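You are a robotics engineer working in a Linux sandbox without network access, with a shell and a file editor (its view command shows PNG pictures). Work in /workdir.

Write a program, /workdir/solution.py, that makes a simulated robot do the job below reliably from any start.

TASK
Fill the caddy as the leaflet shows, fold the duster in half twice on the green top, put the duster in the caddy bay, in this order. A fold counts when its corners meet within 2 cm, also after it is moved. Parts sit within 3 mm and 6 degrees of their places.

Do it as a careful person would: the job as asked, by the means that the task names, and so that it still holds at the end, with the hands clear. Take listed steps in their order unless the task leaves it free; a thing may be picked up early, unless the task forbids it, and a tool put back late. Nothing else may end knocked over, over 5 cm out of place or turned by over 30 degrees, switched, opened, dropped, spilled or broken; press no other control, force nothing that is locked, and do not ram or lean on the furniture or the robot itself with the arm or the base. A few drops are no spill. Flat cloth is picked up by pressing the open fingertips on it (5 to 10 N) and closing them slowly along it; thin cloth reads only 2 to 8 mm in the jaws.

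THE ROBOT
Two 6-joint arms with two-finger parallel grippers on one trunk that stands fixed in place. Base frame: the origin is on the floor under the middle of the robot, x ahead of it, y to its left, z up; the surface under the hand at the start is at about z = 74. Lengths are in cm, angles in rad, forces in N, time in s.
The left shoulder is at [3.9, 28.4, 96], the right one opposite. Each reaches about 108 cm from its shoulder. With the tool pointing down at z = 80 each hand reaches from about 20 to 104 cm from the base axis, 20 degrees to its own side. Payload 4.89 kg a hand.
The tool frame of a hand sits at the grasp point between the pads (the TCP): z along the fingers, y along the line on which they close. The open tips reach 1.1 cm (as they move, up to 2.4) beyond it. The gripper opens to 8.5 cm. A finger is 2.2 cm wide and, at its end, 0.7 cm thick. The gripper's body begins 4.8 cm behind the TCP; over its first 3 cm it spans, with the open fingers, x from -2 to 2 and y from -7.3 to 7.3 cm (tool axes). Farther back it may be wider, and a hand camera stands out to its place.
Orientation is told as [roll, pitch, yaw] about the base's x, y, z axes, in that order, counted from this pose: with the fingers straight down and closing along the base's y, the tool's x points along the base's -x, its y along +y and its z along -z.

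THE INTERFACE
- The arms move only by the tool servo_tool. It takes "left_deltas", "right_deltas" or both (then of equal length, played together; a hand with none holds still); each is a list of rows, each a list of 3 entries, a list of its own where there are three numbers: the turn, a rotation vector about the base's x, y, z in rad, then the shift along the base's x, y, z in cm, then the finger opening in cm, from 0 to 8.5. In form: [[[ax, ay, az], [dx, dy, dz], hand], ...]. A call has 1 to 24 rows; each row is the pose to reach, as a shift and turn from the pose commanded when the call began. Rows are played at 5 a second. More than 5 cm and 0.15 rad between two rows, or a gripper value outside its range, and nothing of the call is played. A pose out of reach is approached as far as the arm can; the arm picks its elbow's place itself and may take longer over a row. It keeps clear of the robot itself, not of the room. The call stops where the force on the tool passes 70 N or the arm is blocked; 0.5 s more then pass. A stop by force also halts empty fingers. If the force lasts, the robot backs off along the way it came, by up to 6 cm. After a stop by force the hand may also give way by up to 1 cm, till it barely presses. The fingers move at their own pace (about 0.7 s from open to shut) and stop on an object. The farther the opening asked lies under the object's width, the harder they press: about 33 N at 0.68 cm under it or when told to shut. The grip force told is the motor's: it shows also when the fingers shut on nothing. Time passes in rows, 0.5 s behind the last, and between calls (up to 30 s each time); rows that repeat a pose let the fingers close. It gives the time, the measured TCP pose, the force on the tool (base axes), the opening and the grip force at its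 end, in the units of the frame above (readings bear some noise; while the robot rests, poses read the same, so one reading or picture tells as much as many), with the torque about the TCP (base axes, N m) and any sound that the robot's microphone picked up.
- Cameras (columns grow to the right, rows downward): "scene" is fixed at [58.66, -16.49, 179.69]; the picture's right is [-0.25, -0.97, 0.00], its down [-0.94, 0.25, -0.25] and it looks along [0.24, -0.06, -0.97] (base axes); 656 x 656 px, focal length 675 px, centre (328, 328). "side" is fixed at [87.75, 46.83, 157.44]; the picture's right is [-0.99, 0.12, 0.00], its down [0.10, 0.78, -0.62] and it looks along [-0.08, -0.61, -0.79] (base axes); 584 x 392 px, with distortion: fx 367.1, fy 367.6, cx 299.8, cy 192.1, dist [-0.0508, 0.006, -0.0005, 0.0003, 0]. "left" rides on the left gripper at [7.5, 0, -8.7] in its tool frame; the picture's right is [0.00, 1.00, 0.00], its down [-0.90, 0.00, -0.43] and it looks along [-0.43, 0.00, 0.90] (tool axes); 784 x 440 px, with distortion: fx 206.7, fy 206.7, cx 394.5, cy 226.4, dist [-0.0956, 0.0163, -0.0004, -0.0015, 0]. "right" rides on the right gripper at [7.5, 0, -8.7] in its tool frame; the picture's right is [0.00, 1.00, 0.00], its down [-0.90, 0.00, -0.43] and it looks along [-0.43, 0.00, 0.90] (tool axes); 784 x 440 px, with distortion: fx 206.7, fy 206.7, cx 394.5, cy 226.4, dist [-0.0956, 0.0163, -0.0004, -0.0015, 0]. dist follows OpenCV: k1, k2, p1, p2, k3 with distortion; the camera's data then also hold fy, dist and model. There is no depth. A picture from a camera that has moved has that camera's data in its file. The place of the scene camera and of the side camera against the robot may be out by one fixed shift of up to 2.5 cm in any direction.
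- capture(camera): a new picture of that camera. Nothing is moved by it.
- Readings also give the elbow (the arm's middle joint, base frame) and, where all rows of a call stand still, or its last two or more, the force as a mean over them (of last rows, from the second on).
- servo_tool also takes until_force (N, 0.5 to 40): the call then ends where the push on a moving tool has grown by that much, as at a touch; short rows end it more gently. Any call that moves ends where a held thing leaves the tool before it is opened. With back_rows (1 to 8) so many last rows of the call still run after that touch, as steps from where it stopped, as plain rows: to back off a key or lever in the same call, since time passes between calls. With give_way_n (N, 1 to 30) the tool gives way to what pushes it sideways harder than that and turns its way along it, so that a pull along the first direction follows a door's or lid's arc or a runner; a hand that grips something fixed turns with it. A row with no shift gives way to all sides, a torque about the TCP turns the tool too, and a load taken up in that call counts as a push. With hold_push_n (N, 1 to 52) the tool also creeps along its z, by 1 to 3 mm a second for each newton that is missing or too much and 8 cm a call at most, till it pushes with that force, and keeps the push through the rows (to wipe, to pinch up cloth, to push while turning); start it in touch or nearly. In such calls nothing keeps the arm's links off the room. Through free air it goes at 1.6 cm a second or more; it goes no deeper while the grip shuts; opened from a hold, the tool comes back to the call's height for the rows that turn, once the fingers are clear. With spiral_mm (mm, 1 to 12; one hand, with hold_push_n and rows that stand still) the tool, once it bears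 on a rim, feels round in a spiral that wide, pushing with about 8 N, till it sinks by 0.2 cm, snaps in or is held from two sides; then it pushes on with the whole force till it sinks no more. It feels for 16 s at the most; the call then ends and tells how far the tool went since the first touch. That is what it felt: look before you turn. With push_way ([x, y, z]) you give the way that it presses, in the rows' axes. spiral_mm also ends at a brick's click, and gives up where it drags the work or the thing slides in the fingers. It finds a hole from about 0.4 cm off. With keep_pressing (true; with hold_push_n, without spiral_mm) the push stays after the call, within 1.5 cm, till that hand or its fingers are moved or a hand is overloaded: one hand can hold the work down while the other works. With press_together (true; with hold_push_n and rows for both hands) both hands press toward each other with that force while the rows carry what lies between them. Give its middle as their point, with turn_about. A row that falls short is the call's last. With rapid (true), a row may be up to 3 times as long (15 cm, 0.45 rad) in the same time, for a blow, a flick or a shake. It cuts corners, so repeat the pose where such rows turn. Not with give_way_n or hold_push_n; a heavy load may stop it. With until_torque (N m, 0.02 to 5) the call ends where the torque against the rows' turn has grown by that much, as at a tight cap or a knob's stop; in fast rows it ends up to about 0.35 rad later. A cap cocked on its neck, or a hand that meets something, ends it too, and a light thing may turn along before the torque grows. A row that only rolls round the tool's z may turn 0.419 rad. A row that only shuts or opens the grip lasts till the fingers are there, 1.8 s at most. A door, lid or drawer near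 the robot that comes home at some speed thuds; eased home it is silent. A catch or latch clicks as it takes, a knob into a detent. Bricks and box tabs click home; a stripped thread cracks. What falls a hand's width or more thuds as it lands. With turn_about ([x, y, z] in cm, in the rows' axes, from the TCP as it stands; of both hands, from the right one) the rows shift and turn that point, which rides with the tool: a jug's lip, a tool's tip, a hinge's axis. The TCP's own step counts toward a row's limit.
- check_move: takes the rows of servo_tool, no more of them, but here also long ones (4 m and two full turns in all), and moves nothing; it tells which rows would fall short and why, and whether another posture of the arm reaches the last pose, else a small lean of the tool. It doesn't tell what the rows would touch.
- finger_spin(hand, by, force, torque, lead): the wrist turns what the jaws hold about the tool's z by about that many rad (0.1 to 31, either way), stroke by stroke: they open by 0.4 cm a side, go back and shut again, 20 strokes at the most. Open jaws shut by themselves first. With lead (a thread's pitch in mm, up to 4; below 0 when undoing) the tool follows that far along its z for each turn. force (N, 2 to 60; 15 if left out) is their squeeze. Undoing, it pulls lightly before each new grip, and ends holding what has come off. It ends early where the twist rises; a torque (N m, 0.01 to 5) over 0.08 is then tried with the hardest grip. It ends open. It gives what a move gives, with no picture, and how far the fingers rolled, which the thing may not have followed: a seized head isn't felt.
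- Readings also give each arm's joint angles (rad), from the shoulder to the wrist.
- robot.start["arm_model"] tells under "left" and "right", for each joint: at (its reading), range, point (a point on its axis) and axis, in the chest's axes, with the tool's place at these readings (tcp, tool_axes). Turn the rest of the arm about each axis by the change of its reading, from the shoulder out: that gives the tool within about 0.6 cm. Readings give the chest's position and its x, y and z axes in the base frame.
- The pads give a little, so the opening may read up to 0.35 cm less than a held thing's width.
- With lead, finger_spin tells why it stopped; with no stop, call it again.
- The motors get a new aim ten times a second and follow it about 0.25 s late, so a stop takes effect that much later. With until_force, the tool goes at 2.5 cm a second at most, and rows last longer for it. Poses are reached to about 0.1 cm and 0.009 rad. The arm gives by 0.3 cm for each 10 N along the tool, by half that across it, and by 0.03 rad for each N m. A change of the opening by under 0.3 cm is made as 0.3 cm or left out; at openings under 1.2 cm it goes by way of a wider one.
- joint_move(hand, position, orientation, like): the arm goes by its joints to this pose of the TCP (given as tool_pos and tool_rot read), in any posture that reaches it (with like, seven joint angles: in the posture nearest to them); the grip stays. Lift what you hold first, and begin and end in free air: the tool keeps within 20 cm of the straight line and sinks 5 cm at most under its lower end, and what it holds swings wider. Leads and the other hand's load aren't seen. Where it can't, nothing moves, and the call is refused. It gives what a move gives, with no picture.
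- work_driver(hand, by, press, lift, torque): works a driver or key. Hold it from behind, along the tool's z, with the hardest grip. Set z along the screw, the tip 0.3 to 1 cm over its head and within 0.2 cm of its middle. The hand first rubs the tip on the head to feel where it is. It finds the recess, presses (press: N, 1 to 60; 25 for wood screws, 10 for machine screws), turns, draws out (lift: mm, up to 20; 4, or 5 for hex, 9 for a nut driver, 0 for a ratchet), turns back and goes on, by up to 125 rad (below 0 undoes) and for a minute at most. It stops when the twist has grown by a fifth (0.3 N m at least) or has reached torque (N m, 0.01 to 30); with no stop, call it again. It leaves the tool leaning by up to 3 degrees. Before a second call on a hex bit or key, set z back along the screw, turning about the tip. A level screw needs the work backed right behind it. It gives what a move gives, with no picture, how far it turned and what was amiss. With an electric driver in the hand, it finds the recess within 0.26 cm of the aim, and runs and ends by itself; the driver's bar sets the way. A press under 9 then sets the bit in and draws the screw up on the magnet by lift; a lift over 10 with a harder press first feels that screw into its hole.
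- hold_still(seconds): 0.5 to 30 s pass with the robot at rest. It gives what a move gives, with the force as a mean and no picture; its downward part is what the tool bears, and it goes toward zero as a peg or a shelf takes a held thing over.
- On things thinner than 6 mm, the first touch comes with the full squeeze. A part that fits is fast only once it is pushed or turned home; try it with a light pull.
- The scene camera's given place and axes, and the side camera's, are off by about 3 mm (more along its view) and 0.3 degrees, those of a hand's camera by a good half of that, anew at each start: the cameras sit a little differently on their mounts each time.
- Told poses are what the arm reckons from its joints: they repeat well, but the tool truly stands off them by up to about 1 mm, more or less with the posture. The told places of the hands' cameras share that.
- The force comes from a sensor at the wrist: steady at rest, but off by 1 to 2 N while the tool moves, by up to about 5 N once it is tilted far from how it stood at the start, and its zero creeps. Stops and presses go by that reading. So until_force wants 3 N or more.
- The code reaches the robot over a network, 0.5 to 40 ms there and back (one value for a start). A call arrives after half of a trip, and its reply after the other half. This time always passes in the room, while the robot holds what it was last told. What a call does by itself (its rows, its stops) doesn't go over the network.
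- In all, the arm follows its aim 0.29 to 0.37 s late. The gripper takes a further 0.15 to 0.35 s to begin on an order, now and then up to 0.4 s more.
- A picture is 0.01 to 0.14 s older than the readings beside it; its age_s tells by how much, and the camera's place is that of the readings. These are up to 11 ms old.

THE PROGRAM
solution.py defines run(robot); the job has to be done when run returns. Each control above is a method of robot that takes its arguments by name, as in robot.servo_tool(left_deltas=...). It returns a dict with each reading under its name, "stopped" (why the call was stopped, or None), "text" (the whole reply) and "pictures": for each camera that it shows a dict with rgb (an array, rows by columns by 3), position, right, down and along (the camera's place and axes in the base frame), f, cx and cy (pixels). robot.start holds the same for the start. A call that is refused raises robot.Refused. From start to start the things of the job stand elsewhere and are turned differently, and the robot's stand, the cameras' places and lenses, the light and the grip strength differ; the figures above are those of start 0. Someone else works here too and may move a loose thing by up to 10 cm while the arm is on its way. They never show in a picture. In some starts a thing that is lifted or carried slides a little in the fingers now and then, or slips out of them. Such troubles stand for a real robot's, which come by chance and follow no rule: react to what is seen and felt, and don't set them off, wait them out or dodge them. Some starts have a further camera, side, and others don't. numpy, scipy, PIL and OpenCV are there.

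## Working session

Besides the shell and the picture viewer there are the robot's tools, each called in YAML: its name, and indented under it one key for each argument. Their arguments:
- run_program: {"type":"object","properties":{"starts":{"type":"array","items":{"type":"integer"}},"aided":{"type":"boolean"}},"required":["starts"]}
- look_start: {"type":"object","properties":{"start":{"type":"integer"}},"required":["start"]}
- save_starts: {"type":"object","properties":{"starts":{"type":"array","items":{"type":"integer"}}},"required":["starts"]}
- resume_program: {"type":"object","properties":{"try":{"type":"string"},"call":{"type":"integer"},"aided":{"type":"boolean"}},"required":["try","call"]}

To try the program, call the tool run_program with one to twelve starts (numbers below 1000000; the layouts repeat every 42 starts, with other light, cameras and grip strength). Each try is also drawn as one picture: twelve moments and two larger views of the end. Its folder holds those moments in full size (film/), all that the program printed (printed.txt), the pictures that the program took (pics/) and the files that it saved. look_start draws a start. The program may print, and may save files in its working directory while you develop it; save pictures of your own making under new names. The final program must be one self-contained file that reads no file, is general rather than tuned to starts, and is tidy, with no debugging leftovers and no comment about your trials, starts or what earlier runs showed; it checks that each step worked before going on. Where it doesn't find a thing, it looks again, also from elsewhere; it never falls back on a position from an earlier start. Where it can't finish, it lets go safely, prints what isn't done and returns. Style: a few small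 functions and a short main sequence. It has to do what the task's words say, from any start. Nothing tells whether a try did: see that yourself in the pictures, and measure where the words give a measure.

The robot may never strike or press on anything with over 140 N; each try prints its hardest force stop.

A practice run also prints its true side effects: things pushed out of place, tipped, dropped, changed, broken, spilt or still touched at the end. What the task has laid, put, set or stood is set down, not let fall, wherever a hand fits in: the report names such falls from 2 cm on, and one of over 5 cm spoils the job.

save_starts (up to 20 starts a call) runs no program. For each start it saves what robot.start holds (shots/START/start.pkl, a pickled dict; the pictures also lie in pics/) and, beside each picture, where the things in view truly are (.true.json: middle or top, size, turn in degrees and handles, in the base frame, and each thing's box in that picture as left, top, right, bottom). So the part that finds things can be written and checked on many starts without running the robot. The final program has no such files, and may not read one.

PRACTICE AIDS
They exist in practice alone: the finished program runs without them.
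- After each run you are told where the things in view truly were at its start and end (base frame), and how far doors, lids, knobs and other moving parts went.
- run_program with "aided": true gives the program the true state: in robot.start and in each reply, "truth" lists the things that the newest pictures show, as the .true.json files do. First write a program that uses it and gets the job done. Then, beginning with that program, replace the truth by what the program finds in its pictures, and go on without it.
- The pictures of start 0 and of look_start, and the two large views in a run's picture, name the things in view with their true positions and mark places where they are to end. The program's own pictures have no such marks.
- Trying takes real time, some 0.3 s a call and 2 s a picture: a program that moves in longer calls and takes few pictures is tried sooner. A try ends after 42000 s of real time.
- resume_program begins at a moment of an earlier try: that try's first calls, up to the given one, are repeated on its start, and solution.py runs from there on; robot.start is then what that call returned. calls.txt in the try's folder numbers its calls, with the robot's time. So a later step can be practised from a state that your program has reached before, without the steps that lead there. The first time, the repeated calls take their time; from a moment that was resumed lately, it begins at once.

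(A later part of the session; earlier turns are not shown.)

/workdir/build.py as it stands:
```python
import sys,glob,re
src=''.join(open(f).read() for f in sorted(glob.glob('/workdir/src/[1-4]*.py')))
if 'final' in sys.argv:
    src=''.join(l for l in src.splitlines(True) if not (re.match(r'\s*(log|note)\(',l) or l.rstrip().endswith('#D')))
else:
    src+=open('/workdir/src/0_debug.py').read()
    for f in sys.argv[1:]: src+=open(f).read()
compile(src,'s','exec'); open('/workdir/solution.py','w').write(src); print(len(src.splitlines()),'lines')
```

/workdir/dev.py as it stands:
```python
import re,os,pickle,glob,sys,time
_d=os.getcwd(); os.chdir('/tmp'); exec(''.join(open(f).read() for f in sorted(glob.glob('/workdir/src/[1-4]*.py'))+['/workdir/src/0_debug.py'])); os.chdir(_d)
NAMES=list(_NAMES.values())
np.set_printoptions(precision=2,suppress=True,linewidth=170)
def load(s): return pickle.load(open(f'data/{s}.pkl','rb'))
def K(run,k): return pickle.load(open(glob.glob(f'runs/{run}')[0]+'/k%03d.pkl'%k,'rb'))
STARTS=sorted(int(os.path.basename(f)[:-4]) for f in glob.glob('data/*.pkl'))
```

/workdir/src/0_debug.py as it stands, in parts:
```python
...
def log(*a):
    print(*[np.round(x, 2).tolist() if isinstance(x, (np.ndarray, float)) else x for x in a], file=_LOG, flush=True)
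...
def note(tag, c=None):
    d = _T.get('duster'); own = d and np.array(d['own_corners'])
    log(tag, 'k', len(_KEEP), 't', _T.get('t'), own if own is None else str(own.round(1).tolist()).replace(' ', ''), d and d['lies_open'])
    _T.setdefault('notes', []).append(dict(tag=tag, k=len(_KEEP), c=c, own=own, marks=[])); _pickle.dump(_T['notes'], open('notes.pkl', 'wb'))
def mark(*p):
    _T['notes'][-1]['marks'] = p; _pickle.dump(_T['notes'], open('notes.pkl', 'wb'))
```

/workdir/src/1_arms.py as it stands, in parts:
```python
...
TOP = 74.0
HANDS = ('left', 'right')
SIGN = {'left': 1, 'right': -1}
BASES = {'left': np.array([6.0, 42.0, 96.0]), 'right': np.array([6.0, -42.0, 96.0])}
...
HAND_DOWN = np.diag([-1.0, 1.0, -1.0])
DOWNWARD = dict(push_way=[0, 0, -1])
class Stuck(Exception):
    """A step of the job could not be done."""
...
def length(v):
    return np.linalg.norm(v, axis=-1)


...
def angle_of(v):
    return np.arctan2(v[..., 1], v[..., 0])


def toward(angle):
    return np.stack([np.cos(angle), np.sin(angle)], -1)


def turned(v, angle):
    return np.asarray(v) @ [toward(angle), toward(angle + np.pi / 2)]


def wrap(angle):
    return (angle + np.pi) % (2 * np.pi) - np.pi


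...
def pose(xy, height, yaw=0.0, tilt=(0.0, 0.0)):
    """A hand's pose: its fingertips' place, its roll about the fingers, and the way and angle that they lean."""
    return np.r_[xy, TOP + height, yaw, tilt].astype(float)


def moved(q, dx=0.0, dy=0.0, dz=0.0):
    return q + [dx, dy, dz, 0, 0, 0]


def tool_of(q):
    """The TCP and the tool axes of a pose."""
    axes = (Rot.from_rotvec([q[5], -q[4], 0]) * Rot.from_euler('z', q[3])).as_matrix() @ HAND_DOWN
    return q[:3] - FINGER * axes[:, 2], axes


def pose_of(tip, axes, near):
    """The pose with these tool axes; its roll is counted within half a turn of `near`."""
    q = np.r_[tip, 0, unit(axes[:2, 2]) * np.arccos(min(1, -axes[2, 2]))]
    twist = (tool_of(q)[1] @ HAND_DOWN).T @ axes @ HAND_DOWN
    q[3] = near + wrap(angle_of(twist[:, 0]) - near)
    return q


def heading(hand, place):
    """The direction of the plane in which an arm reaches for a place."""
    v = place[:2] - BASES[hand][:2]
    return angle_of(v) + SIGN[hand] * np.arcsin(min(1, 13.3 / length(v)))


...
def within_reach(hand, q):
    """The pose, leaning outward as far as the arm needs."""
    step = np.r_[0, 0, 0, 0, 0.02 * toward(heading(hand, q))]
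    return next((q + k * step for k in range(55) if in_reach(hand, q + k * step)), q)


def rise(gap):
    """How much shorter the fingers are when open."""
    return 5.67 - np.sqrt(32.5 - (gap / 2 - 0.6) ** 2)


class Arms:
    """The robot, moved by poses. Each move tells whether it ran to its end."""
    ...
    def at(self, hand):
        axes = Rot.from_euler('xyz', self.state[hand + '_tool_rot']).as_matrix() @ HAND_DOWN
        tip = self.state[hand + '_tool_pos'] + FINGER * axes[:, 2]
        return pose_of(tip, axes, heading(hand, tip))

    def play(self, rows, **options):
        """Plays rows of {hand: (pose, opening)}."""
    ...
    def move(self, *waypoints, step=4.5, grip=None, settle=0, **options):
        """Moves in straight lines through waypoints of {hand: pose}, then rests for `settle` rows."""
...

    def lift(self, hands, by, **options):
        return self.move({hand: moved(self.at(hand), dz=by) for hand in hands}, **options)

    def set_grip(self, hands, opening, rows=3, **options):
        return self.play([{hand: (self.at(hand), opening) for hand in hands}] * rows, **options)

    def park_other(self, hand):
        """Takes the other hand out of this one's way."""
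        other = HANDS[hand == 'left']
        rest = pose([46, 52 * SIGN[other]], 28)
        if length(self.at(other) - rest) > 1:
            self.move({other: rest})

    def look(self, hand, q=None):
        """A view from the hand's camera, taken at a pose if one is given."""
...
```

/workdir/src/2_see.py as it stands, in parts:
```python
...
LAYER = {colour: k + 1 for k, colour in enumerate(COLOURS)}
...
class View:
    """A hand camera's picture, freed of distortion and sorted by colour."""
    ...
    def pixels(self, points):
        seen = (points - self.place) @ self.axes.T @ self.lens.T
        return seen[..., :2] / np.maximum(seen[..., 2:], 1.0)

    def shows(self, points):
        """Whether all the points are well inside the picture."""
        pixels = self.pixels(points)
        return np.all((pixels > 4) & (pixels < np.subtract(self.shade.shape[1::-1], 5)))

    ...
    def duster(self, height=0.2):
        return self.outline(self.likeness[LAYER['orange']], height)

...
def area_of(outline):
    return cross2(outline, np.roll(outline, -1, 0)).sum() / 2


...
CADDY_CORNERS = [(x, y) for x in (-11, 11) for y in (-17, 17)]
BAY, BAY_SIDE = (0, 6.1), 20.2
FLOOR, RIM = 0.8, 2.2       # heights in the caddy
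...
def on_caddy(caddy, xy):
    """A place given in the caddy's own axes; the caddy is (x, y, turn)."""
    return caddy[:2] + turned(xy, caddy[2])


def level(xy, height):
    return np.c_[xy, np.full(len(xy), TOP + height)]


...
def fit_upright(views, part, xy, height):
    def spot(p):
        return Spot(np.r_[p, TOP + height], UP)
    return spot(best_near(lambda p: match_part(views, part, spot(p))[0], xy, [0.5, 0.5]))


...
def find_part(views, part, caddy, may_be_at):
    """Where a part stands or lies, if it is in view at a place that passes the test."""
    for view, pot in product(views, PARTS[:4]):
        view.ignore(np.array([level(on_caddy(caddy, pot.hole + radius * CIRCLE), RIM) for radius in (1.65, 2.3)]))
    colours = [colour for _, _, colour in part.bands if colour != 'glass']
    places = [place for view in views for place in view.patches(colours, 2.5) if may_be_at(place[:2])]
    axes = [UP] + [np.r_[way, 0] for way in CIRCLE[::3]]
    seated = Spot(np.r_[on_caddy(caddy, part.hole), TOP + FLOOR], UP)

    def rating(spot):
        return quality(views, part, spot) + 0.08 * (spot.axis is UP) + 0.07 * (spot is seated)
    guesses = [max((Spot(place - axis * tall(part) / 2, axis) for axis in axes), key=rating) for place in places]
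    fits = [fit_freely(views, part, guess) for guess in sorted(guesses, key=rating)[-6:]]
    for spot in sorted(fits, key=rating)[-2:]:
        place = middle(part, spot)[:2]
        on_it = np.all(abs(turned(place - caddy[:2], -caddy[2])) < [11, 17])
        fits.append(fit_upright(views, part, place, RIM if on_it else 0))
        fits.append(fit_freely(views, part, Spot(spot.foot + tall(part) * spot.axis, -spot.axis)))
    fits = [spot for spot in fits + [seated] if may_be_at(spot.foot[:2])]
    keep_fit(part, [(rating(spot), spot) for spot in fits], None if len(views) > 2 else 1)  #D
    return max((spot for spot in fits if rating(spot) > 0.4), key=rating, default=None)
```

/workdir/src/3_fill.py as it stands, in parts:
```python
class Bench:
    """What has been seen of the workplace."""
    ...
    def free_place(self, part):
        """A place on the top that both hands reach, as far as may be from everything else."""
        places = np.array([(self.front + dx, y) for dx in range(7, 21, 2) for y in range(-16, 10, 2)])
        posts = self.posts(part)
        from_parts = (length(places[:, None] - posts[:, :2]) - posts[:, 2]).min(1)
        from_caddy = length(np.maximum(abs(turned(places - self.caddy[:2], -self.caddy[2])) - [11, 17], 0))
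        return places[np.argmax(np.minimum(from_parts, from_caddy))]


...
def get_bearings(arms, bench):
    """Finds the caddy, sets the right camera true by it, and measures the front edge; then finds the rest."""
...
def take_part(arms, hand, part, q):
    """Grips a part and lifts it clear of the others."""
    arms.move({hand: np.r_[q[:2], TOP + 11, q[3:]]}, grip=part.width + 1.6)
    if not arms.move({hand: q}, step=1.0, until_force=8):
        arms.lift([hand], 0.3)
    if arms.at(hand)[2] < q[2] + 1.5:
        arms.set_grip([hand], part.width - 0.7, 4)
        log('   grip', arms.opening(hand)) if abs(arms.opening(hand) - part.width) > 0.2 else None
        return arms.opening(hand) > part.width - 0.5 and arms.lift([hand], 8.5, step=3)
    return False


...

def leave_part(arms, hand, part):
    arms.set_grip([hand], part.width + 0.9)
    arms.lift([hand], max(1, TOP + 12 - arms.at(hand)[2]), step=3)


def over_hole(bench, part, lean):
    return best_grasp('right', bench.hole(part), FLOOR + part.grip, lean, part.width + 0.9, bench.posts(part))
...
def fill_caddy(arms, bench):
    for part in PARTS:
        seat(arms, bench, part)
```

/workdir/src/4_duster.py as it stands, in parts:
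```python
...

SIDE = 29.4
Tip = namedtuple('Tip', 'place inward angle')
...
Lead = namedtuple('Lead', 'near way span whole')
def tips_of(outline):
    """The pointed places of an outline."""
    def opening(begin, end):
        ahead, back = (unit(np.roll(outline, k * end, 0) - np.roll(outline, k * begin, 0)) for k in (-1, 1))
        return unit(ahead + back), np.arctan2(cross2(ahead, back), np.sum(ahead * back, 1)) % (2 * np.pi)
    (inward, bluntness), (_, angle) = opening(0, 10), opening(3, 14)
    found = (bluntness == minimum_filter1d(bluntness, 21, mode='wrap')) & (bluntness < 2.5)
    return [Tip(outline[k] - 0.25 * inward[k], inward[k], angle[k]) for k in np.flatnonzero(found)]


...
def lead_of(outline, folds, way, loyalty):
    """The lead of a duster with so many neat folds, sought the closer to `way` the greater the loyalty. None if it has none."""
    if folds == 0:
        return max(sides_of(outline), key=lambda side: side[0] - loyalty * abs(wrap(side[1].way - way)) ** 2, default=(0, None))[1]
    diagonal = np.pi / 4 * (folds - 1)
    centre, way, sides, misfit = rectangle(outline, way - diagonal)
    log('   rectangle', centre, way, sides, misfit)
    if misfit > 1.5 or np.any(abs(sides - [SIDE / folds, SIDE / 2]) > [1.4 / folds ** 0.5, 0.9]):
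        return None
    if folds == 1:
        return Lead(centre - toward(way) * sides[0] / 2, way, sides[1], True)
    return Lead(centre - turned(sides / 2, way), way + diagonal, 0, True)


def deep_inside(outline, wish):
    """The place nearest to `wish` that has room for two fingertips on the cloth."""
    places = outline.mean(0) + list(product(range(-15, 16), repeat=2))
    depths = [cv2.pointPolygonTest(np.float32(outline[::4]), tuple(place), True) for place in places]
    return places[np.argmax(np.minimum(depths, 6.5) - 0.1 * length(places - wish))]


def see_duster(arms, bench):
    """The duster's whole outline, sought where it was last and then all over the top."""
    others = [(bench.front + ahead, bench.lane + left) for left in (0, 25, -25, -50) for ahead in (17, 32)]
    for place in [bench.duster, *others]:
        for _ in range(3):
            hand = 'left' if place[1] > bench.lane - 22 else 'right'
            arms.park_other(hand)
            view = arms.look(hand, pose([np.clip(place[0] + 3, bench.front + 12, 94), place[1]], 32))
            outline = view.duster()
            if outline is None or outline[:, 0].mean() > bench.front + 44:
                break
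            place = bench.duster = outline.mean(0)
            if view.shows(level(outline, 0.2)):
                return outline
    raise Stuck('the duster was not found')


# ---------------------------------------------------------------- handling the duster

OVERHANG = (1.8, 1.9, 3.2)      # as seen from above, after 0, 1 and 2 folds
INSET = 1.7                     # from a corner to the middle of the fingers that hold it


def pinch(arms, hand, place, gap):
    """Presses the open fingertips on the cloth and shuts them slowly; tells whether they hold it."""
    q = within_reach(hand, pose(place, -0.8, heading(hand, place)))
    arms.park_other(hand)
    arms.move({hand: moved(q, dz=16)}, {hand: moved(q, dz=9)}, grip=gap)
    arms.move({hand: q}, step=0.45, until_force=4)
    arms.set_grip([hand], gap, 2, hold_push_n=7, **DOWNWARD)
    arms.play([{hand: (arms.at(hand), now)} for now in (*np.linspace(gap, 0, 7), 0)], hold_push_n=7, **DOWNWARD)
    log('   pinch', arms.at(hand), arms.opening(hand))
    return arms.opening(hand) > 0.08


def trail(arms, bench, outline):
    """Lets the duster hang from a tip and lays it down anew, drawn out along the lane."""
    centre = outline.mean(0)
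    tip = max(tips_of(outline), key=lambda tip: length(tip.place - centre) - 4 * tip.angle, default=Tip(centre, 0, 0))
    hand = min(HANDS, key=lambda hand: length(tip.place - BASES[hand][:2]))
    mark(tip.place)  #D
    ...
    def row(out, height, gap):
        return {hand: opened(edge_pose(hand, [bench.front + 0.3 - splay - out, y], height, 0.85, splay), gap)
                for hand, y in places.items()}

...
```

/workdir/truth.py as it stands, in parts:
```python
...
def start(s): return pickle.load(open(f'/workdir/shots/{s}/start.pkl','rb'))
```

```bash
cd /workdir && cat > t8.py <<'E'
exec(open('dev.py').read())
d=load(STARTS[0]); print(STARTS, type(d[0]), d[0].keys() if hasattr(d[0],'keys') else len(d[0]))
E
python t8.py; ls shots | wc -l; ls shots/$(ls shots | head -1) shots/$(ls shots | head -1)/pics
```

```text
[0, 3, 7, 9, 14, 15, 17, 18] <class 'dict'> dict_keys(['tag', 'pic', 'truth', 't'])
20
shots/0:
pics
start.pkl

shots/0/pics:
000_left.json
000_left.png
000_left.true.json
000_right.json
000_right.png
000_right.true.json
000_scene.json
000_scene.png
000_scene.true.json
000_side.json
000_side.png
000_side.true.json
```

```bash
cd /workdir && cat > t8.py <<'E'
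exec(open('dev.py').read())
for s in range(20):
    if not os.path.exists(f'shots/{s}/start.pkl'): continue
    st=pickle.load(open(f'shots/{s}/start.pkl','rb')); row=[]
    for h in HANDS:
        v=View(st['pictures'][h]); 
        for c in ('orange','wood'):
            m=(v.likeness[LAYER[c]]>0)&((v.shade[...,1]>0.6) if c=='orange' else (v.shade[...,1]<0.6))
            m=cv2.erode(np.uint8(m),np.ones((5,5)))>0
            if m.sum()>300: row.append((h[0],c[0],np.percentile(v.shade[m][:,1],[2,50,98]).round(2).tolist()))
    print(s,*row)
E
python t8.py; ls shots
```

```text
0 ('l', 'o', [0.66, 0.77, 0.83]) ('l', 'w', [0.41, 0.45, 0.53]) ('r', 'o', [0.64, 0.74, 0.82]) ('r', 'w', [0.33, 0.35, 0.47])
1 ('l', 'w', [0.35, 0.43, 0.49]) ('r', 'w', [0.34, 0.35, 0.45])
2 ('l', 'o', [0.64, 0.77, 0.8]) ('l', 'w', [0.4, 0.44, 0.47]) ('r', 'o', [0.66, 0.75, 0.78]) ('r', 'w', [0.33, 0.34, 0.46])
3 ('l', 'o', [0.67, 0.74, 0.81]) ('l', 'w', [0.39, 0.44, 0.52]) ('r', 'o', [0.63, 0.71, 0.77]) ('r', 'w', [0.32, 0.33, 0.46])
4 ('l', 'o', [0.65, 0.77, 0.8]) ('l', 'w', [0.4, 0.43, 0.49]) ('r', 'o', [0.65, 0.76, 0.86]) ('r', 'w', [0.33, 0.35, 0.49])
5 ('l', 'w', [0.41, 0.44, 0.48]) ('r', 'o', [0.63, 0.76, 0.85]) ('r', 'w', [0.33, 0.34, 0.47])
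6 ('l', 'o', [0.64, 0.74, 0.81]) ('l', 'w', [0.4, 0.44, 0.49]) ('r', 'o', [0.64, 0.74, 0.84]) ('r', 'w', [0.33, 0.34, 0.48])
7 ('l', 'o', [0.69, 0.78, 0.82]) ('l', 'w', [0.35, 0.44, 0.5]) ('r', 'o', [0.62, 0.75, 0.81]) ('r', 'w', [0.33, 0.35, 0.48])
8 ('l', 'o', [0.64, 0.76, 0.83]) ('l', 'w', [0.4, 0.42, 0.48]) ('r', 'o', [0.63, 0.76, 0.81]) ('r', 'w', [0.34, 0.35, 0.46])
9 ('l', 'w', [0.41, 0.45, 0.52]) ('r', 'w', [0.34, 0.35, 0.37])
10 ('l', 'o', [0.63, 0.78, 0.8]) ('l', 'w', [0.41, 0.44, 0.49]) ('r', 'o', [0.64, 0.76, 0.81]) ('r', 'w', [0.32, 0.34, 0.46])
11 ('l', 'w', [0.4, 0.44, 0.5]) ('r', 'o', [0.63, 0.76, 0.84]) ('r', 'w', [0.32, 0.33, 0.45])
12 ('l', 'o', [0.64, 0.73, 0.81]) ('l', 'w', [0.32, 0.43, 0.51]) ('r', 'o', [0.65, 0.71, 0.8]) ('r', 'w', [0.32, 0.33, 0.45])
13 ('l', 'o', [0.64, 0.76, 0.83]) ('l', 'w', [0.34, 0.44, 0.5]) ('r', 'o', [0.62, 0.75, 0.86]) ('r', 'w', [0.33, 0.35, 0.46])
14 ('l', 'o', [0.65, 0.76, 0.81]) ('l', 'w', [0.4, 0.43, 0.49]) ('r', 'o', [0.64, 0.75, 0.8]) ('r', 'w', [0.33, 0.35, 0.48])
15 ('l', 'o', [0.65, 0.78, 0.81]) ('l', 'w', [0.35, 0.44, 0.53]) ('r', 'w', [0.34, 0.35, 0.45])
16 ('l', 'o', [0.66, 0.77, 0.84]) ('l', 'w', [0.35, 0.44, 0.51]) ('r', 'o', [0.65, 0.77, 0.8]) ('r', 'w', [0.33, 0.35, 0.47])
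17 ('l', 'w', [0.36, 0.46, 0.52]) ('r', 'w', [0.33, 0.35, 0.48])
18 ('r', 'o', [0.68, 0.73, 0.76]) ('r', 'w', [0.31, 0.32, 0.44])
19 ('l', 'o', [0.65, 0.78, 0.83]) ('l', 'w', [0.41, 0.44, 0.51]) ('r', 'o', [0.69, 0.75, 0.79]) ('r', 'w', [0.33, 0.34, 0.46])
0
1
10
11
12
13
14
15
16
17
18
19
2
3
4
5
6
7
8
9
```

```bash
cd /workdir && cp -r src old/src_034 && python - <<'E'
import re
def sub(f,a,b):
    s=open(f).read(); assert s.count(a)==1,(f,a,s.count(a)); open(f,'w').write(s.replace(a,b))
sub('src/2_see.py',"""        return self.outline(self.likeness[LAYER['orange']], height)""",
"""        redder_than_wood = 6 * (self.shade[..., 1] - 0.57)
        return self.outline(np.minimum(self.likeness[LAYER['orange']], redder_than_wood), height)""")
sub('src/2_see.py',"""def level(xy, height):""",'''def off_caddy(caddy, xy):
    """How far places lie outside the caddy."""
    return length(np.maximum(abs(turned(xy - caddy[:2], -caddy[2])) - CADDY_CORNERS[-1], 0))


def level(xy, height):''')
sub('src/2_see.py',"""        on_it = np.all(abs(turned(place - caddy[:2], -caddy[2])) < [11, 17])
        fits.append(fit_upright(views, part, place, RIM if on_it else 0))""","""        fits.append(fit_upright(views, part, place, 0 if off_caddy(caddy, place) else RIM))""")
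sub('src/3_fill.py',"""        from_caddy = length(np.maximum(abs(turned(places - self.caddy[:2], -self.caddy[2])) - [11, 17], 0))
        return places[np.argmax(np.minimum(from_parts, from_caddy))]""","""        return places[np.argmax(np.minimum(from_parts, off_caddy(self.caddy, places)))]""")
sub('src/1_arms.py','''    def lift(self, hands, by, **options):
        return self.move({hand: moved(self.at(hand), dz=by) for hand in hands}, **options)
''','''    def lift(self, hand, by):
        return self.move({hand: moved(self.at(hand), dz=by)}, step=3)

    def withdraw(self, hands):
        """Raises hands that have let go till they are clear of everything."""
        return any(self.move({hand: np.maximum(self.at(hand), pose([-np.inf] * 2, 12, -np.inf, [-np.inf] * 2)) for hand in hands}, step=3) for _ in range(3))
''')
sub('src/1_arms.py','''        return any(self.move({hand: np.maximum(self.at(hand), pose([-np.inf] * 2, 12, -np.inf, [-np.inf] * 2)) for hand in hands}, step=3) for _ in range(3))
''','''        clear = {hand: moved(self.at(hand), dz=max(0, TOP + 12 - self.at(hand)[2])) for hand in hands}
        return any(self.move(clear, step=3) for _ in range(3))
''')
sub('src/3_fill.py',"arms.lift([hand], 0.3)","arms.lift(hand, 0.3)")
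sub('src/3_fill.py',"arms.lift([hand], 8.5, step=3)","arms.lift(hand, 8.5)")
sub('src/3_fill.py','''def leave_part(arms, hand, part):
    arms.set_grip([hand], part.width + 0.9)
    arms.lift([hand], max(1, TOP + 12 - arms.at(hand)[2]), step=3)


''','')
sub('src/3_fill.py',"    leave_part(arms, hand, part)\n","    arms.set_grip([hand], part.width + 0.9)\n    arms.withdraw([hand])\n")
s=open('src/4_duster.py').read()
head=s[:s.index('def see_duster')]
head=head.replace('SIDE = 29.4','SIDE = 29.3').replace('0.25 * inward[k]','0.35 * inward[k]')
open('src/4_duster.py','w').write(head+'''def see_duster(arms, bench):
    """The duster's whole outline, sought where it was last and then all over the top."""
    others = [(bench.front + ahead, bench.lane + left) for left in (0, 25, -25, -50) for ahead in (17, 32)]
    for place in [bench.duster, *others]:
        for _ in range(3):
            hand = 'left' if place[1] > bench.lane - 22 else 'right'
            arms.park_other(hand)
            view = arms.look(hand, pose([np.clip(place[0] + 3, bench.front + 12, 94), place[1]], 32))
            outline = view.duster()
            if outline is None or not 0 < outline[:, 0].mean() - bench.front < 44:
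                break
            place = bench.duster = outline.mean(0)
            if view.shows(level(outline, 0.2)):
                return outline if off_caddy(bench.caddy, place) else view.duster(FLOOR + 0.6)
    raise Stuck('the duster was not found')


# ---------------------------------------------------------------- handling the duster

OVERHANG = (1.9, 2.0, 3.3)      # after 0, 1 and 2 folds
INSET = 1.7                     # from a corner to the middle of the fingers that hold it


def hold_cloth(arms, hands):
    return all(0.06 < arms.opening(hand) < 1.4 for hand in hands)


def pinch(arms, hand, place, gap):
    """Presses the open fingertips on the cloth and shuts them slowly; tells whether they hold it."""
    q = within_reach(hand, pose(place, -0.8, heading(hand, place)))
    arms.park_other(hand)
    arms.withdraw([hand])
    if not arms.move({hand: moved(q, dz=16)}, {hand: moved(q, dz=10)}, grip=gap):
        return False
    arms.move({hand: q}, step=0.45, until_force=4)
    arms.set_grip([hand], gap, 2, hold_push_n=7, **DOWNWARD)
    arms.play([{hand: (arms.at(hand), now)} for now in (*np.linspace(gap, 0, 7), 0)], hold_push_n=7, **DOWNWARD)
    log('   pinch', arms.at(hand), arms.opening(hand))
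    if hold_cloth(arms, [hand]):
        return True
    arms.set_grip([hand], gap)
    return False


def trail(arms, bench, hand):
    """Lets the duster hang from one hand and lays it down drawn out across the lane."""
    bench.duster = np.array([bench.front + 18, bench.lane])
    stops = [(bench.duster + [0, SIGN[hand] * out], height) for out, height in ((-14, 38), (-4, 26), (16, 2))]
    arms.move({hand: moved(arms.at(hand), dz=TOP + 32 - arms.at(hand)[2])},
              *[{hand: pose(xy, height, heading(hand, stops[0][0]))} for xy, height in stops], step=3.3)
    arms.set_grip([hand], 3.5)


def loosen(arms, bench, outline):
    """Takes the duster by a tip that stands out, away from the caddy's parts, and trails it."""
    centre, block = outline.mean(0), on_caddy(bench.caddy, (0, -10))
    tip = max(tips_of(outline), default=Tip(centre, 0, 0),
              key=lambda tip: length(tip.place - centre) - 4 * tip.angle + min(length(tip.place - block), 25))
    hand = min(HANDS, key=lambda hand: length(tip.place - BASES[hand][:2]))
    mark(tip.place)  #D
    if any(pinch(arms, hand, tip.place + 0.75 * gap * tip.inward, gap) for gap in (4.5, 6.5)):
        trail(arms, bench, hand)
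    arms.withdraw([hand])


def slide(arms, bench, outline, start, end, turn):
    """Presses two fingertips on the cloth at `start` and slides it to `end`. It is turned well behind the front edge."""
    hand, gap = 'left', 8.0
    yaw = heading(hand, start) - turn / 2
    yaw += wrap(2 * (np.pi / 2 - turn - yaw)) / 2
    arms.park_other(hand)
    if not arms.move(*[{hand: pose(start, height - rise(gap), yaw)} for height in (12, 7)], grip=gap):
        return
    arms.move({hand: pose(start, -0.3 - rise(gap), yaw)}, step=0.6, until_force=3)
    arms.set_grip([hand], gap, hold_push_n=6, **DOWNWARD)
    path = []
    for share in (0.25, 0.5, 0.75, 1):
        x, y = start + share * (end - start)
        x = max(x, bench.front + 2 - turned(outline - start, share * turn)[:, 0].min())
        path.append({hand: pose([x, y], arms.at(hand)[2] - TOP, yaw + share * turn)})
    arms.move(*path, step=1.2, hold_push_n=6, **DOWNWARD)
    arms.move({hand: pose(end, arms.at(hand)[2] - TOP, yaw + turn)}, step=1.2, hold_push_n=6, **DOWNWARD)
    arms.withdraw([hand])
    bench.duster = end + turned(outline.mean(0) - start, turn)


def bring_to_edge(arms, bench, outline, lead, folds):
    """Lines the lead up behind the front edge, then slides it on till it overhangs. Gives it as it then lies, or None."""
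    for _ in range(4):
        lined_up = abs(lead.way) < 0.15 and length(lead.near - [bench.front, bench.lane]) < 12
        goal = np.array([bench.front + (-OVERHANG[folds] if lined_up else 4), bench.lane])
        start = deep_inside(outline, outline.mean(0) if abs(lead.way) > 0.3 else lead.near + 7.5 * toward(lead.way))
        end = goal + turned(start - lead.near, -lead.way)
        slide(arms, bench, outline, start, np.maximum(end, [bench.front + 2, -np.inf]), -lead.way)
        outline = see_duster(arms, bench)
        if lined_up:
            note('edge', outline)
            over = outline[outline[:, 0] < bench.front + 0.5]
            ends = [goal + [0.7, side * max(lead.span / 2 - INSET, 0)] for side in (-1, 1)]
            log('   over', *[length(over - end).min(initial=9) for end in ends])
            return lead._replace(near=goal, way=0.0) if all(np.any(length(over - end) < 2) for end in ends) else None
        lead = lead_of(outline, folds, 0.0, 30)
        log('   slid', *(lead or ()))
        if lead is None or overhangs(bench, outline):
            break
    return None


def overhangs(bench, outline):
    return outline[:, 0].min() < bench.front + 0.3


def opened(q, gap):
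    """The row that opens a leaning hand while its lower fingertip stays in place."""
    axes = tool_of(q)[1]
    return moved(q, *(axes[:, 1] * np.sign(axes[2, 1]) * gap / 2 + axes[:, 2] * rise(gap))), gap


def edge_pose(hand, xy, height, lean, splay):
    """A hand that holds the cloth's near edge by its faces, with its camera outward."""
    axes = Rot.from_euler('zxy', [-SIGN[hand] * np.pi / 2, -SIGN[hand] * splay, -lean]).as_matrix() @ HAND_DOWN
    return pose_of(np.r_[xy, TOP + height], axes, 0)


def scoop(arms, bench, places, splay=0.0):
    """Takes the overhanging cloth from below at {hand: y}; tells whether all hands hold it."""
    def row(out, height, gap):
        return {hand: opened(edge_pose(hand, [bench.front + 0.3 - splay - out, y], height, 0.85, splay), gap)
                for hand, y in places.items()}

    def through(*stops):
        return [{hand: q for hand, (q, _) in row(*stop, 7).items()} for stop in stops]
    if (arms.move(*through((2, 12), (3.8, 3)), grip=7)
            and arms.move(*through((3.8, -3), (0.55, -3.3), (0.55, -3.3), (0.5, 0.5)), step=1.2)
            and arms.play([row(0, 0.6, gap) for gap in (6, 5, 4, 3, 2, 1, 0, 0)])
            and hold_cloth(arms, places)):
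        log('   scooped', *[arms.opening(h) for h in places])
        return True
    log('   scoop failed', *[np.r_[arms.opening(h), arms.state[h + '_wrist_force']] for h in places])
    arms.play([{hand: opened(arms.at(hand), 7 - arms.grip[hand]) if arms.grip[hand] < 1 else (arms.at(hand), 7) for hand in places}] * 4) if 0 else None  #D
    any(arms.move(*through((0.5, 0.5), (0.55, -3.3), (3.8, -3), (3.8, 12)), step=1.2, grip=7) for _ in range(2))
    return False


class Hold:
    """Both hands on the two ends of a lead. Each hand's home is where it would lay its end on the duster's near edge."""

    def __init__(self, arms, bench, lead):
        self.arms, self.splay = arms, 0.25 if lead.span < 22 else 0.0
        self.offsets = {hand: np.array([bench.front + 1.4 - self.splay - lead.near[0], -SIGN[hand] * INSET]) for hand in HANDS}
        self.aim_at({hand: [bench.front + 5.3, lead.near[1] + SIGN[hand] * lead.span / 2] for hand in HANDS})

    def aim_at(self, corners):
        self.corners = corners
        self.homes = {hand: corners[hand] + self.offsets[hand] for hand in HANDS}

    def glide(self, *stops, step=3.0, **options):
        """Moves through stops: how far ahead of home, height, lean. Tells whether both hands got there with the cloth."""
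        points = [{hand: edge_pose(hand, home + [ahead, 0], height, lean, self.splay) for hand, home in self.homes.items()}
                  for ahead, height, lean in stops]
        return self.arms.move(*points, step=step, settle=1, **options) and hold_cloth(self.arms, HANDS)

    def stretch(self):
        """Draws the hands apart till the cloth is taut, or as wide as a side."""
        centre = np.mean(list(self.homes.values()), 0)
        if length(self.homes['left'] - centre) < 12:
            self.homes = {hand: centre + [0, SIGN[hand] * 13] for hand in HANDS}
            self.glide((1, 24, 0.2), step=0.25, until_force=4)
            self.homes = {hand: np.r_[centre[0], self.arms.at(hand)[1] - SIGN[hand] * 0.3] for hand in HANDS}
            log('   stretched', self.homes['left'][1] - self.homes['right'][1], [self.arms.opening(h) for h in HANDS])
        return hold_cloth(self.arms, HANDS)

    def lay_out(self):
        """Lets the duster hang before the front edge and draws it over the edge onto the top."""
        return (self.glide((-2, 30.5, 0)) and self.glide((-11, 30.5, 0))
                and self.glide((-11, 20, 0), (6, 12, -0.2), (22, 7, -0.2)))

    def release(self):
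        arms = self.arms
        arms.play([{hand: opened(arms.at(hand), 2.4) for hand in HANDS}] * 4)
        arms.move(*[{hand: moved(arms.at(hand), 0, SIGN[hand] * out, up) for hand in HANDS}
                    for out, up in ((3.5, 0), (4.5, 4))], step=1.2)
        arms.withdraw(HANDS)

    def lay_flat(self):
        for _ in range(2):
            self.glide((24, 7, -0.2), (31, 1.2, -0.4))
            if self.arms.at('left')[2] < TOP + 3:
                break
        self.release()


def trailing_corners(arms, expected, span):
    """The corners that lie on the top while the others are held over them. None unless both lie open."""
    corners = {}
    for hand, place in expected.items():
        outline = arms.look(hand).duster()
        note('trail ' + hand, outline)
        tips = [tip for tip in ([] if outline is None else tips_of(outline))
                if abs(tip.angle - 1.55) < 0.35 and tip.inward @ [1, -SIGN[hand]] > 1.25 and length(tip.place - place) < 3.5]
        log('   tips', *[np.r_[t.place, t.angle] for t in tips_of(outline) if length(t.place - place) < 6]) if outline is not None else None
        if not tips:
            return None
        corners[hand] = min(tips, key=lambda tip: tip.place[0]).place
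    return corners if abs(length(corners['left'] - corners['right']) - span - 0.2) < 1.2 else None


def fold(arms, bench, lead):
    """Lays the duster out by its lead. If that is a whole side and the opposite corners come open, folds it onto them."""
    def arc(angle, lean):
        return 12 * (1 + np.cos(angle)), 1 + 10.8 * np.sin(angle), lean
    hold = Hold(arms, bench, lead)
    if not scoop(arms, bench, {hand: home[1] for hand, home in hold.homes.items()}, hold.splay):
        return False
    bench.duster = np.array([bench.front + 18, bench.lane])
    raised = hold.glide((-4, 10, 0.8), (1, 24, 0.2)) and (lead.whole or hold.stretch())
    for _ in range(2):
        if not (raised and hold.lay_out() and lead.whole and hold.glide(arc(1.2, -0.1), arc(1.57, 0), arc(1.9, 0.2))):
            break
        corners = trailing_corners(arms, hold.corners, lead.span)
        if corners:
            hold.aim_at(corners)
            if not hold.glide(arc(2.4, 0.5), arc(2.75, 0.65), arc(np.pi, 0.75), step=2):
                break
            hold.release()
            return True
    hold.lay_flat()
    return False


def carry_to_bay(arms, bench, lead):
    """Takes the folded duster by its four corners and lays it along a diagonal of the bay."""
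    hand, bay = 'right', on_caddy(bench.caddy, BAY)
    arms.park_other(hand)
    if not scoop(arms, bench, {hand: lead.near[1]}):
        return
    way = min(toward(bench.caddy[2] + np.pi / 4 + np.arange(4) * np.pi / 2), key=lambda way: way @ toward(heading(hand, bay)))
    yaw, start = np.pi / 2 + wrap(angle_of(-way)), arms.at(hand)

    def through(*stops, step):
        return arms.move(*[{hand: pose(bay + along * way, height, yaw, -lean * way)} for along, height, lean in stops],
                         step=step, settle=1)
    laid = (arms.move({hand: start + [3, 0, 8, 0, -0.2, 0]}, {hand: start + [9, 0, 27, 0, -0.85, 0]}, step=3, settle=2)
            and through((-10, 28, 0), step=3.5)
            and through((-10, 18.5, 0), (-4, 15, 0.3), (4, 8, 0.55), (7, 2.6, 0.65), step=2))
    bench.duster = arms.at(hand)[:2]
    if laid:
        arms.play([{hand: opened(arms.at(hand), 2.0)}] * 4)
        arms.move({hand: moved(arms.at(hand), *2.5 * way, 2.2)}, step=1.5)
    elif hold_cloth(arms, [hand]):
        trail(arms, bench, hand)
    arms.withdraw([hand])


def in_bay(bench, outline):
    return np.abs(turned(outline - on_caddy(bench.caddy, BAY), -bench.caddy[2])).max() < BAY_SIDE / 2 + 0.3


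def stow_duster(arms, bench):
    """Looks, and does the next thing that the duster needs, till it lies twice folded in the bay."""
    folds, way, widest, idle = 0, 0.0, 0, 0
    for round_ in range(ROUNDS):
        outline = see_duster(arms, bench)
        note('round %d folds %d' % (round_, folds), outline)
        free = off_caddy(bench.caddy, outline).min() > 1 and outline[:, 1].mean() > bench.lane - 20
        if free and overhangs(bench, outline):
            start = deep_inside(outline, outline.mean(0))
            slide(arms, bench, outline, start, start + [8, 0], 0)
            continue
        lead = lead_of(outline, folds, way, 0.8)
        mark(*[lead.near + turned([0, k * lead.span / 2], lead.way) for k in (-1, 1)]) if lead else None  #D
        if folds and lead is None:
            folds, way, widest = 0, 0.0, 0
            continue
        if folds == 2 and in_bay(bench, outline):
            return
        widest, idle = (area_of(outline), 0) if folds or area_of(outline) > widest + 30 else (widest, idle + 1)
        if lead is None or not free or idle > (5 if lead.whole else 2):
            loosen(arms, bench, outline)
            folds, widest = 0, 0
            continue
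        lead, way = bring_to_edge(arms, bench, outline, lead, folds), 0.0
        if lead and folds == 2:
            carry_to_bay(arms, bench, lead)
        elif lead and fold(arms, bench, lead):
            folds += 1
            way = np.pi / 2 if folds == 1 else -np.pi / 4
    raise Stuck('the duster does not lie folded in the bay')


ROUNDS = 25


def run(robot):
    arms, bench = Arms(robot), Bench()
    try:
        get_bearings(arms, bench)
        fill_caddy(arms, bench)
        log('FILLED', arms.state['t'])
        stow_duster(arms, bench)
        log('DONE', arms.state['t'])
        fill_caddy(arms, bench)
    except Stuck as trouble:
        print('Not done:', trouble)
    for hand in HANDS:
        arms.park_other(hand)
''')
s=open('src/4_duster.py').read()
s=re.sub(r"    arms.play\(\[\{hand: opened\(arms.at\(hand\), 7 - .*\n","",s)
s=s.replace("return Lead(centre - toward(way) * sides[0] / 2, way, sides[1], True)","return Lead(centre - toward(way) * sides[0] / 2, wrap(way), sides[1], True)").replace("way + diagonal, 0, True)","wrap(way + diagonal), 0, True)")
open('src/4_duster.py','w').write(s)
E
python build.py; grep -n "lift(" src/*
```

```text
1057 lines
src/1_arms.py:161:    def lift(self, hand, by):
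src/3_fill.py:119:        arms.lift(hand, 0.3)
src/3_fill.py:123:        return arms.opening(hand) > part.width - 0.5 and arms.lift(hand, 8.5)
```

run_program:
  starts: [17]
  aided: true

```text
start 17: the program ran to its end; ended at 306 s after 214 calls; force stops 0; side effects: none; picture: runs/035_start17/film.png
truly, at the start (base frame, cm): caddy middle [78.4, -48.5, 75.1], turned 107.0 degrees; cyan ink pot middle [93.6, -26.0, 76.1], turned 17.0 degrees; magenta ink pot middle [100.2, -6.2, 76.1], turned -96.0 degrees; yellow ink pot middle [64.2, -17.9, 76.1], turned -12.0 degrees; black ink pot middle [70.6, -13.5, 76.1], turned -15.0 degrees; stand magnifier middle [73.9, -26.6, 76.4], turned 133.0 degrees; dropper bottle middle [81.2, -12.5, 77.5], turned 2.0 degrees; small dabber middle [103.3, 4.5, 76.6], turned 168.0 degrees; round proof stamp middle [88.0, -14.6, 76.5], turned -127.0 degrees; marking crayon middle [93.3, -17.0, 76.3], turned 168.0 degrees; duster middle [79.3, 26.6, 76.4], its own corners [[82.2, 25.2, 74.1], [86.0, 20.3, 76.9], [78.4, 32.5, 77.8], [82.2, 38.7, 74.1]], 22% lying open; green top top [92.0, -10.0, 74.0], turned -90.0 degrees; caddy bay top [72.6, -50.3, 74.8], turned 107.0 degrees
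truly, at the end (base frame, cm): caddy middle [78.4, -48.4, 75.1], turned 107.0 degrees; cyan ink pot middle [87.7, -53.7, 76.9], turned -3.0 degrees; magenta ink pot middle [86.1, -48.7, 76.9], turned -144.0 degrees; yellow ink pot middle [84.5, -43.8, 76.9], turned -53.0 degrees; black ink pot middle [82.9, -38.9, 76.9], turned -60.0 degrees; stand magnifier middle [93.7, -52.2, 77.2], turned 115.0 degrees; dropper bottle middle [92.3, -47.7, 78.3], turned -62.0 degrees; small dabber middle [103.3, 4.5, 76.6], turned 168.0 degrees; round proof stamp middle [88.0, -14.6, 76.5], turned -127.0 degrees; marking crayon middle [93.3, -17.0, 76.3], turned 168.0 degrees; duster middle [79.3, 26.6, 76.4], its own corners [[82.2, 25.2, 74.1], [86.0, 20.3, 76.9], [78.4, 32.5, 77.8], [82.2, 38.7, 74.1]], 22% lying open; green top top [92.0, -10.0, 74.0], turned -90.0 degrees; caddy bay top [72.6, -50.3, 74.8], turned 107.0 degrees
Not done: the dabber is not in its hole
```

```bash
cd /workdir && grep -v '^  fit [0-9]* .* far' runs/035_start17/log.txt | cut -c1-150 | awk '/fit!/ || !/fit /' | head -50
```

```text
bearings 56.01 56.05 [78.29, -48.4, 1.87] [-0.15, 0.09, 0.07, 0.13, 0.08, -0.15]
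  fit! 9 dabber far 0.58 [102.2, 4.05, 77.92] [0.37, 0.04, -0.93] err [-0.13, -0.35, -1.09] 0
  fit! 41 dabber near 0.61 [102.37, 4.34, 77.72] [0.33, 0.02, -0.94] err [-0.08, -0.1, -1.33] 0
   left pick None aside None
  fit! 43 dabber near 0.6 [102.32, 4.38, 77.68] [0.33, 0.01, -0.94] err [-0.12, -0.09, -1.38] 0
   left pick None aside None
  fit! 45 dabber near 0.6 [102.36, 4.38, 77.67] [0.33, 0.02, -0.94] err [-0.08, -0.07, -1.38] 0
   left pick None aside None
  fit! 47 dabber near 0.61 [102.31, 4.33, 78.1] [0.3, 0.02, -0.96] err [-0.22, -0.12, -0.98] 0
   left pick None aside None
  fit! 49 dabber near 0.6 [102.47, 4.33, 77.57] [0.34, 0.04, -0.94] err [0.05, -0.08, -1.48] 0
   left pick None aside None
  fit! 51 dabber near 0.6 [102.18, 4.38, 77.71] [0.36, 0.02, -0.93] err [-0.19, -0.07, -1.32] 0
   left pick None aside None
  fit! 53 dabber near 0.6 [102.3, 4.36, 77.8] [0.33, 0.01, -0.95] err [-0.16, -0.11, -1.26] 0
   left pick None aside None
  fit! 55 dabber near 0.59 [102.31, 4.27, 77.63] [0.35, 0.05, -0.94] err [-0.09, -0.11, -1.41] 0
   left pick None aside None
  fit! 57 dabber near 0.59 [102.33, 4.3, 77.64] [0.33, 0.04, -0.94] err [-0.1, -0.08, -1.41] 0
   left pick None aside None
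  fit! 59 dabber near 0.6 [102.3, 4.43, 77.7] [0.34, 0.01, -0.94] err [-0.12, -0.04, -1.35] 0
   left pick None aside None
  fit! 61 dabber near 0.59 [102.29, 4.33, 77.57] [0.36, 0.03, -0.93] err [-0.07, -0.09, -1.45] 0
   left pick None aside None
  fit! 63 dabber near 0.6 [102.31, 4.26, 77.62] [0.35, 0.05, -0.94] err [-0.09, -0.12, -1.41] 0
   left pick None aside None
  fit! 65 dabber near 0.6 [102.45, 4.34, 77.73] [0.31, 0.05, -0.95] err [-0.04, -0.04, -1.34] 0
   left pick None aside None
  fit! 67 dabber near 0.6 [102.29, 4.35, 77.79] [0.34, 0.03, -0.94] err [-0.13, -0.08, -1.26] 0
   left pick None aside None
  fit! 69 dabber near 0.6 [102.38, 4.3, 77.71] [0.33, 0.03, -0.94] err [-0.07, -0.1, -1.34] 0
   left pick None aside None
  fit! 71 dabber near 0.59 [102.43, 4.37, 77.78] [0.32, 0.04, -0.95] err [-0.05, -0.03, -1.29] 0
   left pick None aside None
  fit! 73 dabber near 0.6 [102.28, 4.37, 77.71] [0.34, 0.01, -0.94] err [-0.15, -0.1, -1.33] 0
   left pick None aside None
  fit! 75 dabber near 0.61 [102.34, 4.36, 77.52] [0.34, 0.02, -0.94] err [-0.07, -0.07, -1.53] 0
   left pick None aside None
  fit! 77 dabber near 0.61 [102.38, 4.4, 77.67] [0.33, 0.02, -0.94] err [-0.07, -0.04, -1.38] 0
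   left pick None aside None
  fit! 79 dabber near 0.6 [102.26, 4.33, 77.73] [0.35, 0.03, -0.94] err [-0.12, -0.08, -1.3] 0
   left pick None aside None
```

```bash
cd /workdir && cat > t9.py <<'E'
exec(open('dev.py').read())
# crops round a true thing: run name k...
run,name=sys.argv[1:3]; ims=[]
for k in map(int,sys.argv[3:]):
    d=K(run,k); v=View(d['pic']); t=[t for t in d['truth'] if name in t['name']]
    if not t: continue
    u,w=v.pixels(np.array(t[0]['centre'])).astype(int)
    rgb=cv2.undistort(d['pic']['rgb'],v.lens,np.asarray(d['pic']['dist']))[:248,:,::-1]
    L=v.likeness[LAYER[os.environ.get('C','brown')]]; g=cv2.cvtColor(np.uint8(127+127*L),cv2.COLOR_GRAY2BGR)
    for im in (rgb,g):
        im=cv2.copyMakeBorder(im,60,60,60,60,0)[w+15:w+105,u+15:u+105]; ims.append(cv2.resize(im,None,fx=2.5,fy=2.5,interpolation=cv2.INTER_NEAREST))
cv2.imwrite('v/m.png',np.hstack(ims))
E
python t9.py 035_start17 dabber 40 41
```

```text
(no output)
```

View /workdir/v/m.png

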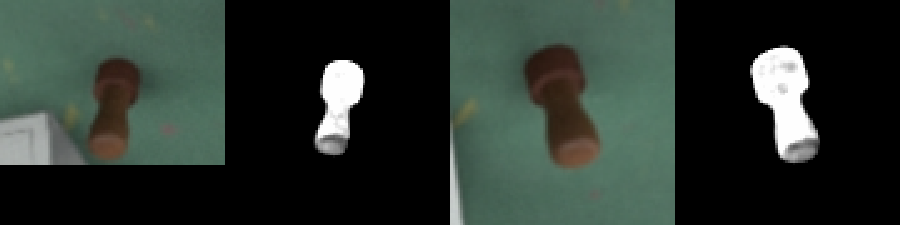

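```bash
cd /workdir && python - <<'E'
import json,numpy as np
for s in range(20):
    T=json.load(open(f'shots/{s}/pics/000_scene.true.json'))
    T=T if isinstance(T,list) else T[list(T)[0]] if len(T)==1 else T.get('things',T)
    if s==0: print([t['name'] for t in T], T[0].keys())
    g=[t for t in T if t['name']=='green top'][0]; c=g.get('top',g.get('centre')); f=c[0]-36
    P=np.array([t['centre'] for t in T if any(w in t['name'] for w in ('pot','magni','bottle','dabb','stamp','crayon'))])-[f,c[1],0]
    k=P[:,0].argmax()
    print(s,f,c[1],'x',P[:,0].min().round(1),P[k,:2].round(1),'y',P[:,1].min().round(1),P[:,1].max().round(1),len(P),end=' | \n' if s%2 else ' | ')
E
python - <<'E'
import cv2,numpy as np
a=[cv2.resize(cv2.imread(f'/workdir/shots/{s}/pics/000_scene.png')[:440],None,fx=.6,fy=.6,interpolation=cv2.INTER_AREA) for s in (17,10,12)]
cv2.imwrite('/workdir/v/m.png',np.hstack(a))
E
```

```text
['caddy', 'cyan ink pot', 'magenta ink pot', 'yellow ink pot', 'black ink pot', 'stand magnifier', 'dropper bottle', 'small dabber', 'round proof stamp', 'marking crayon', 'duster', 'green top', 'caddy bay'] dict_keys(['name', 'centre', 'size', 'yaw', 'tilt', 'foot_top_z', 'box'])
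0 56.0 -15.0 x 4.7 [ 41.7 -14.6] y -14.6 13.6 9 | 1 56.0 -15.0 x 9.0 [36.8 12. ] y -20.5 19.1 9 | 
2 56.0 -10.0 x 15.0 [ 41.  -12.8] y -20.3 6.4 9 | 3 51.0 -10.0 x 8.1 [ 42.8 -11.1] y -14.2 13.5 9 | 
4 51.0 -5.0 x 19.2 [ 44.1 -23.2] y -23.2 15.0 9 | 5 56.0 -10.0 x 8.1 [41.6 -6.3] y -12.7 6.0 9 | 
6 51.0 10.0 x 6.2 [ 41.8 -26.3] y -26.3 3.7 9 | 7 51.0 0.0 x 9.3 [38.6  5.1] y -13.9 21.7 9 | 
8 56.0 -10.0 x 11.8 [35.6 15.4] y -24.5 15.4 9 | 9 61.0 0.0 x 3.0 [40.9 -8.6] y -14.0 10.3 9 | 
10 51.0 -20.0 x 6.0 [42.1  4.3] y -12.7 12.4 9 | 11 56.0 -10.0 x 9.6 [37.7  3.2] y -11.9 19.2 9 | 
12 56.0 -15.0 x 12.5 [40.4  5.3] y -11.6 13.4 9 | 13 51.0 -20.0 x 5.3 [43.   0.2] y -11.8 14.3 9 | 
14 56.0 -20.0 x 9.3 [ 43. -11.] y -11.0 13.9 9 | 15 51.0 -10.0 x 5.5 [42.4  7.2] y -28.6 21.6 9 | 
16 51.0 0.0 x 7.9 [ 43. -12.] y -12.5 17.5 9 | 17 56.0 -10.0 x 8.2 [47.3 14.5] y -16.6 14.5 9 | 
18 61.0 -5.0 x 7.6 [43.8 -4.8] y -20.2 12.5 9 | 19 51.0 -20.0 x 10.1 [40.1 -3.9] y -10.2 16.9 9 | 
```

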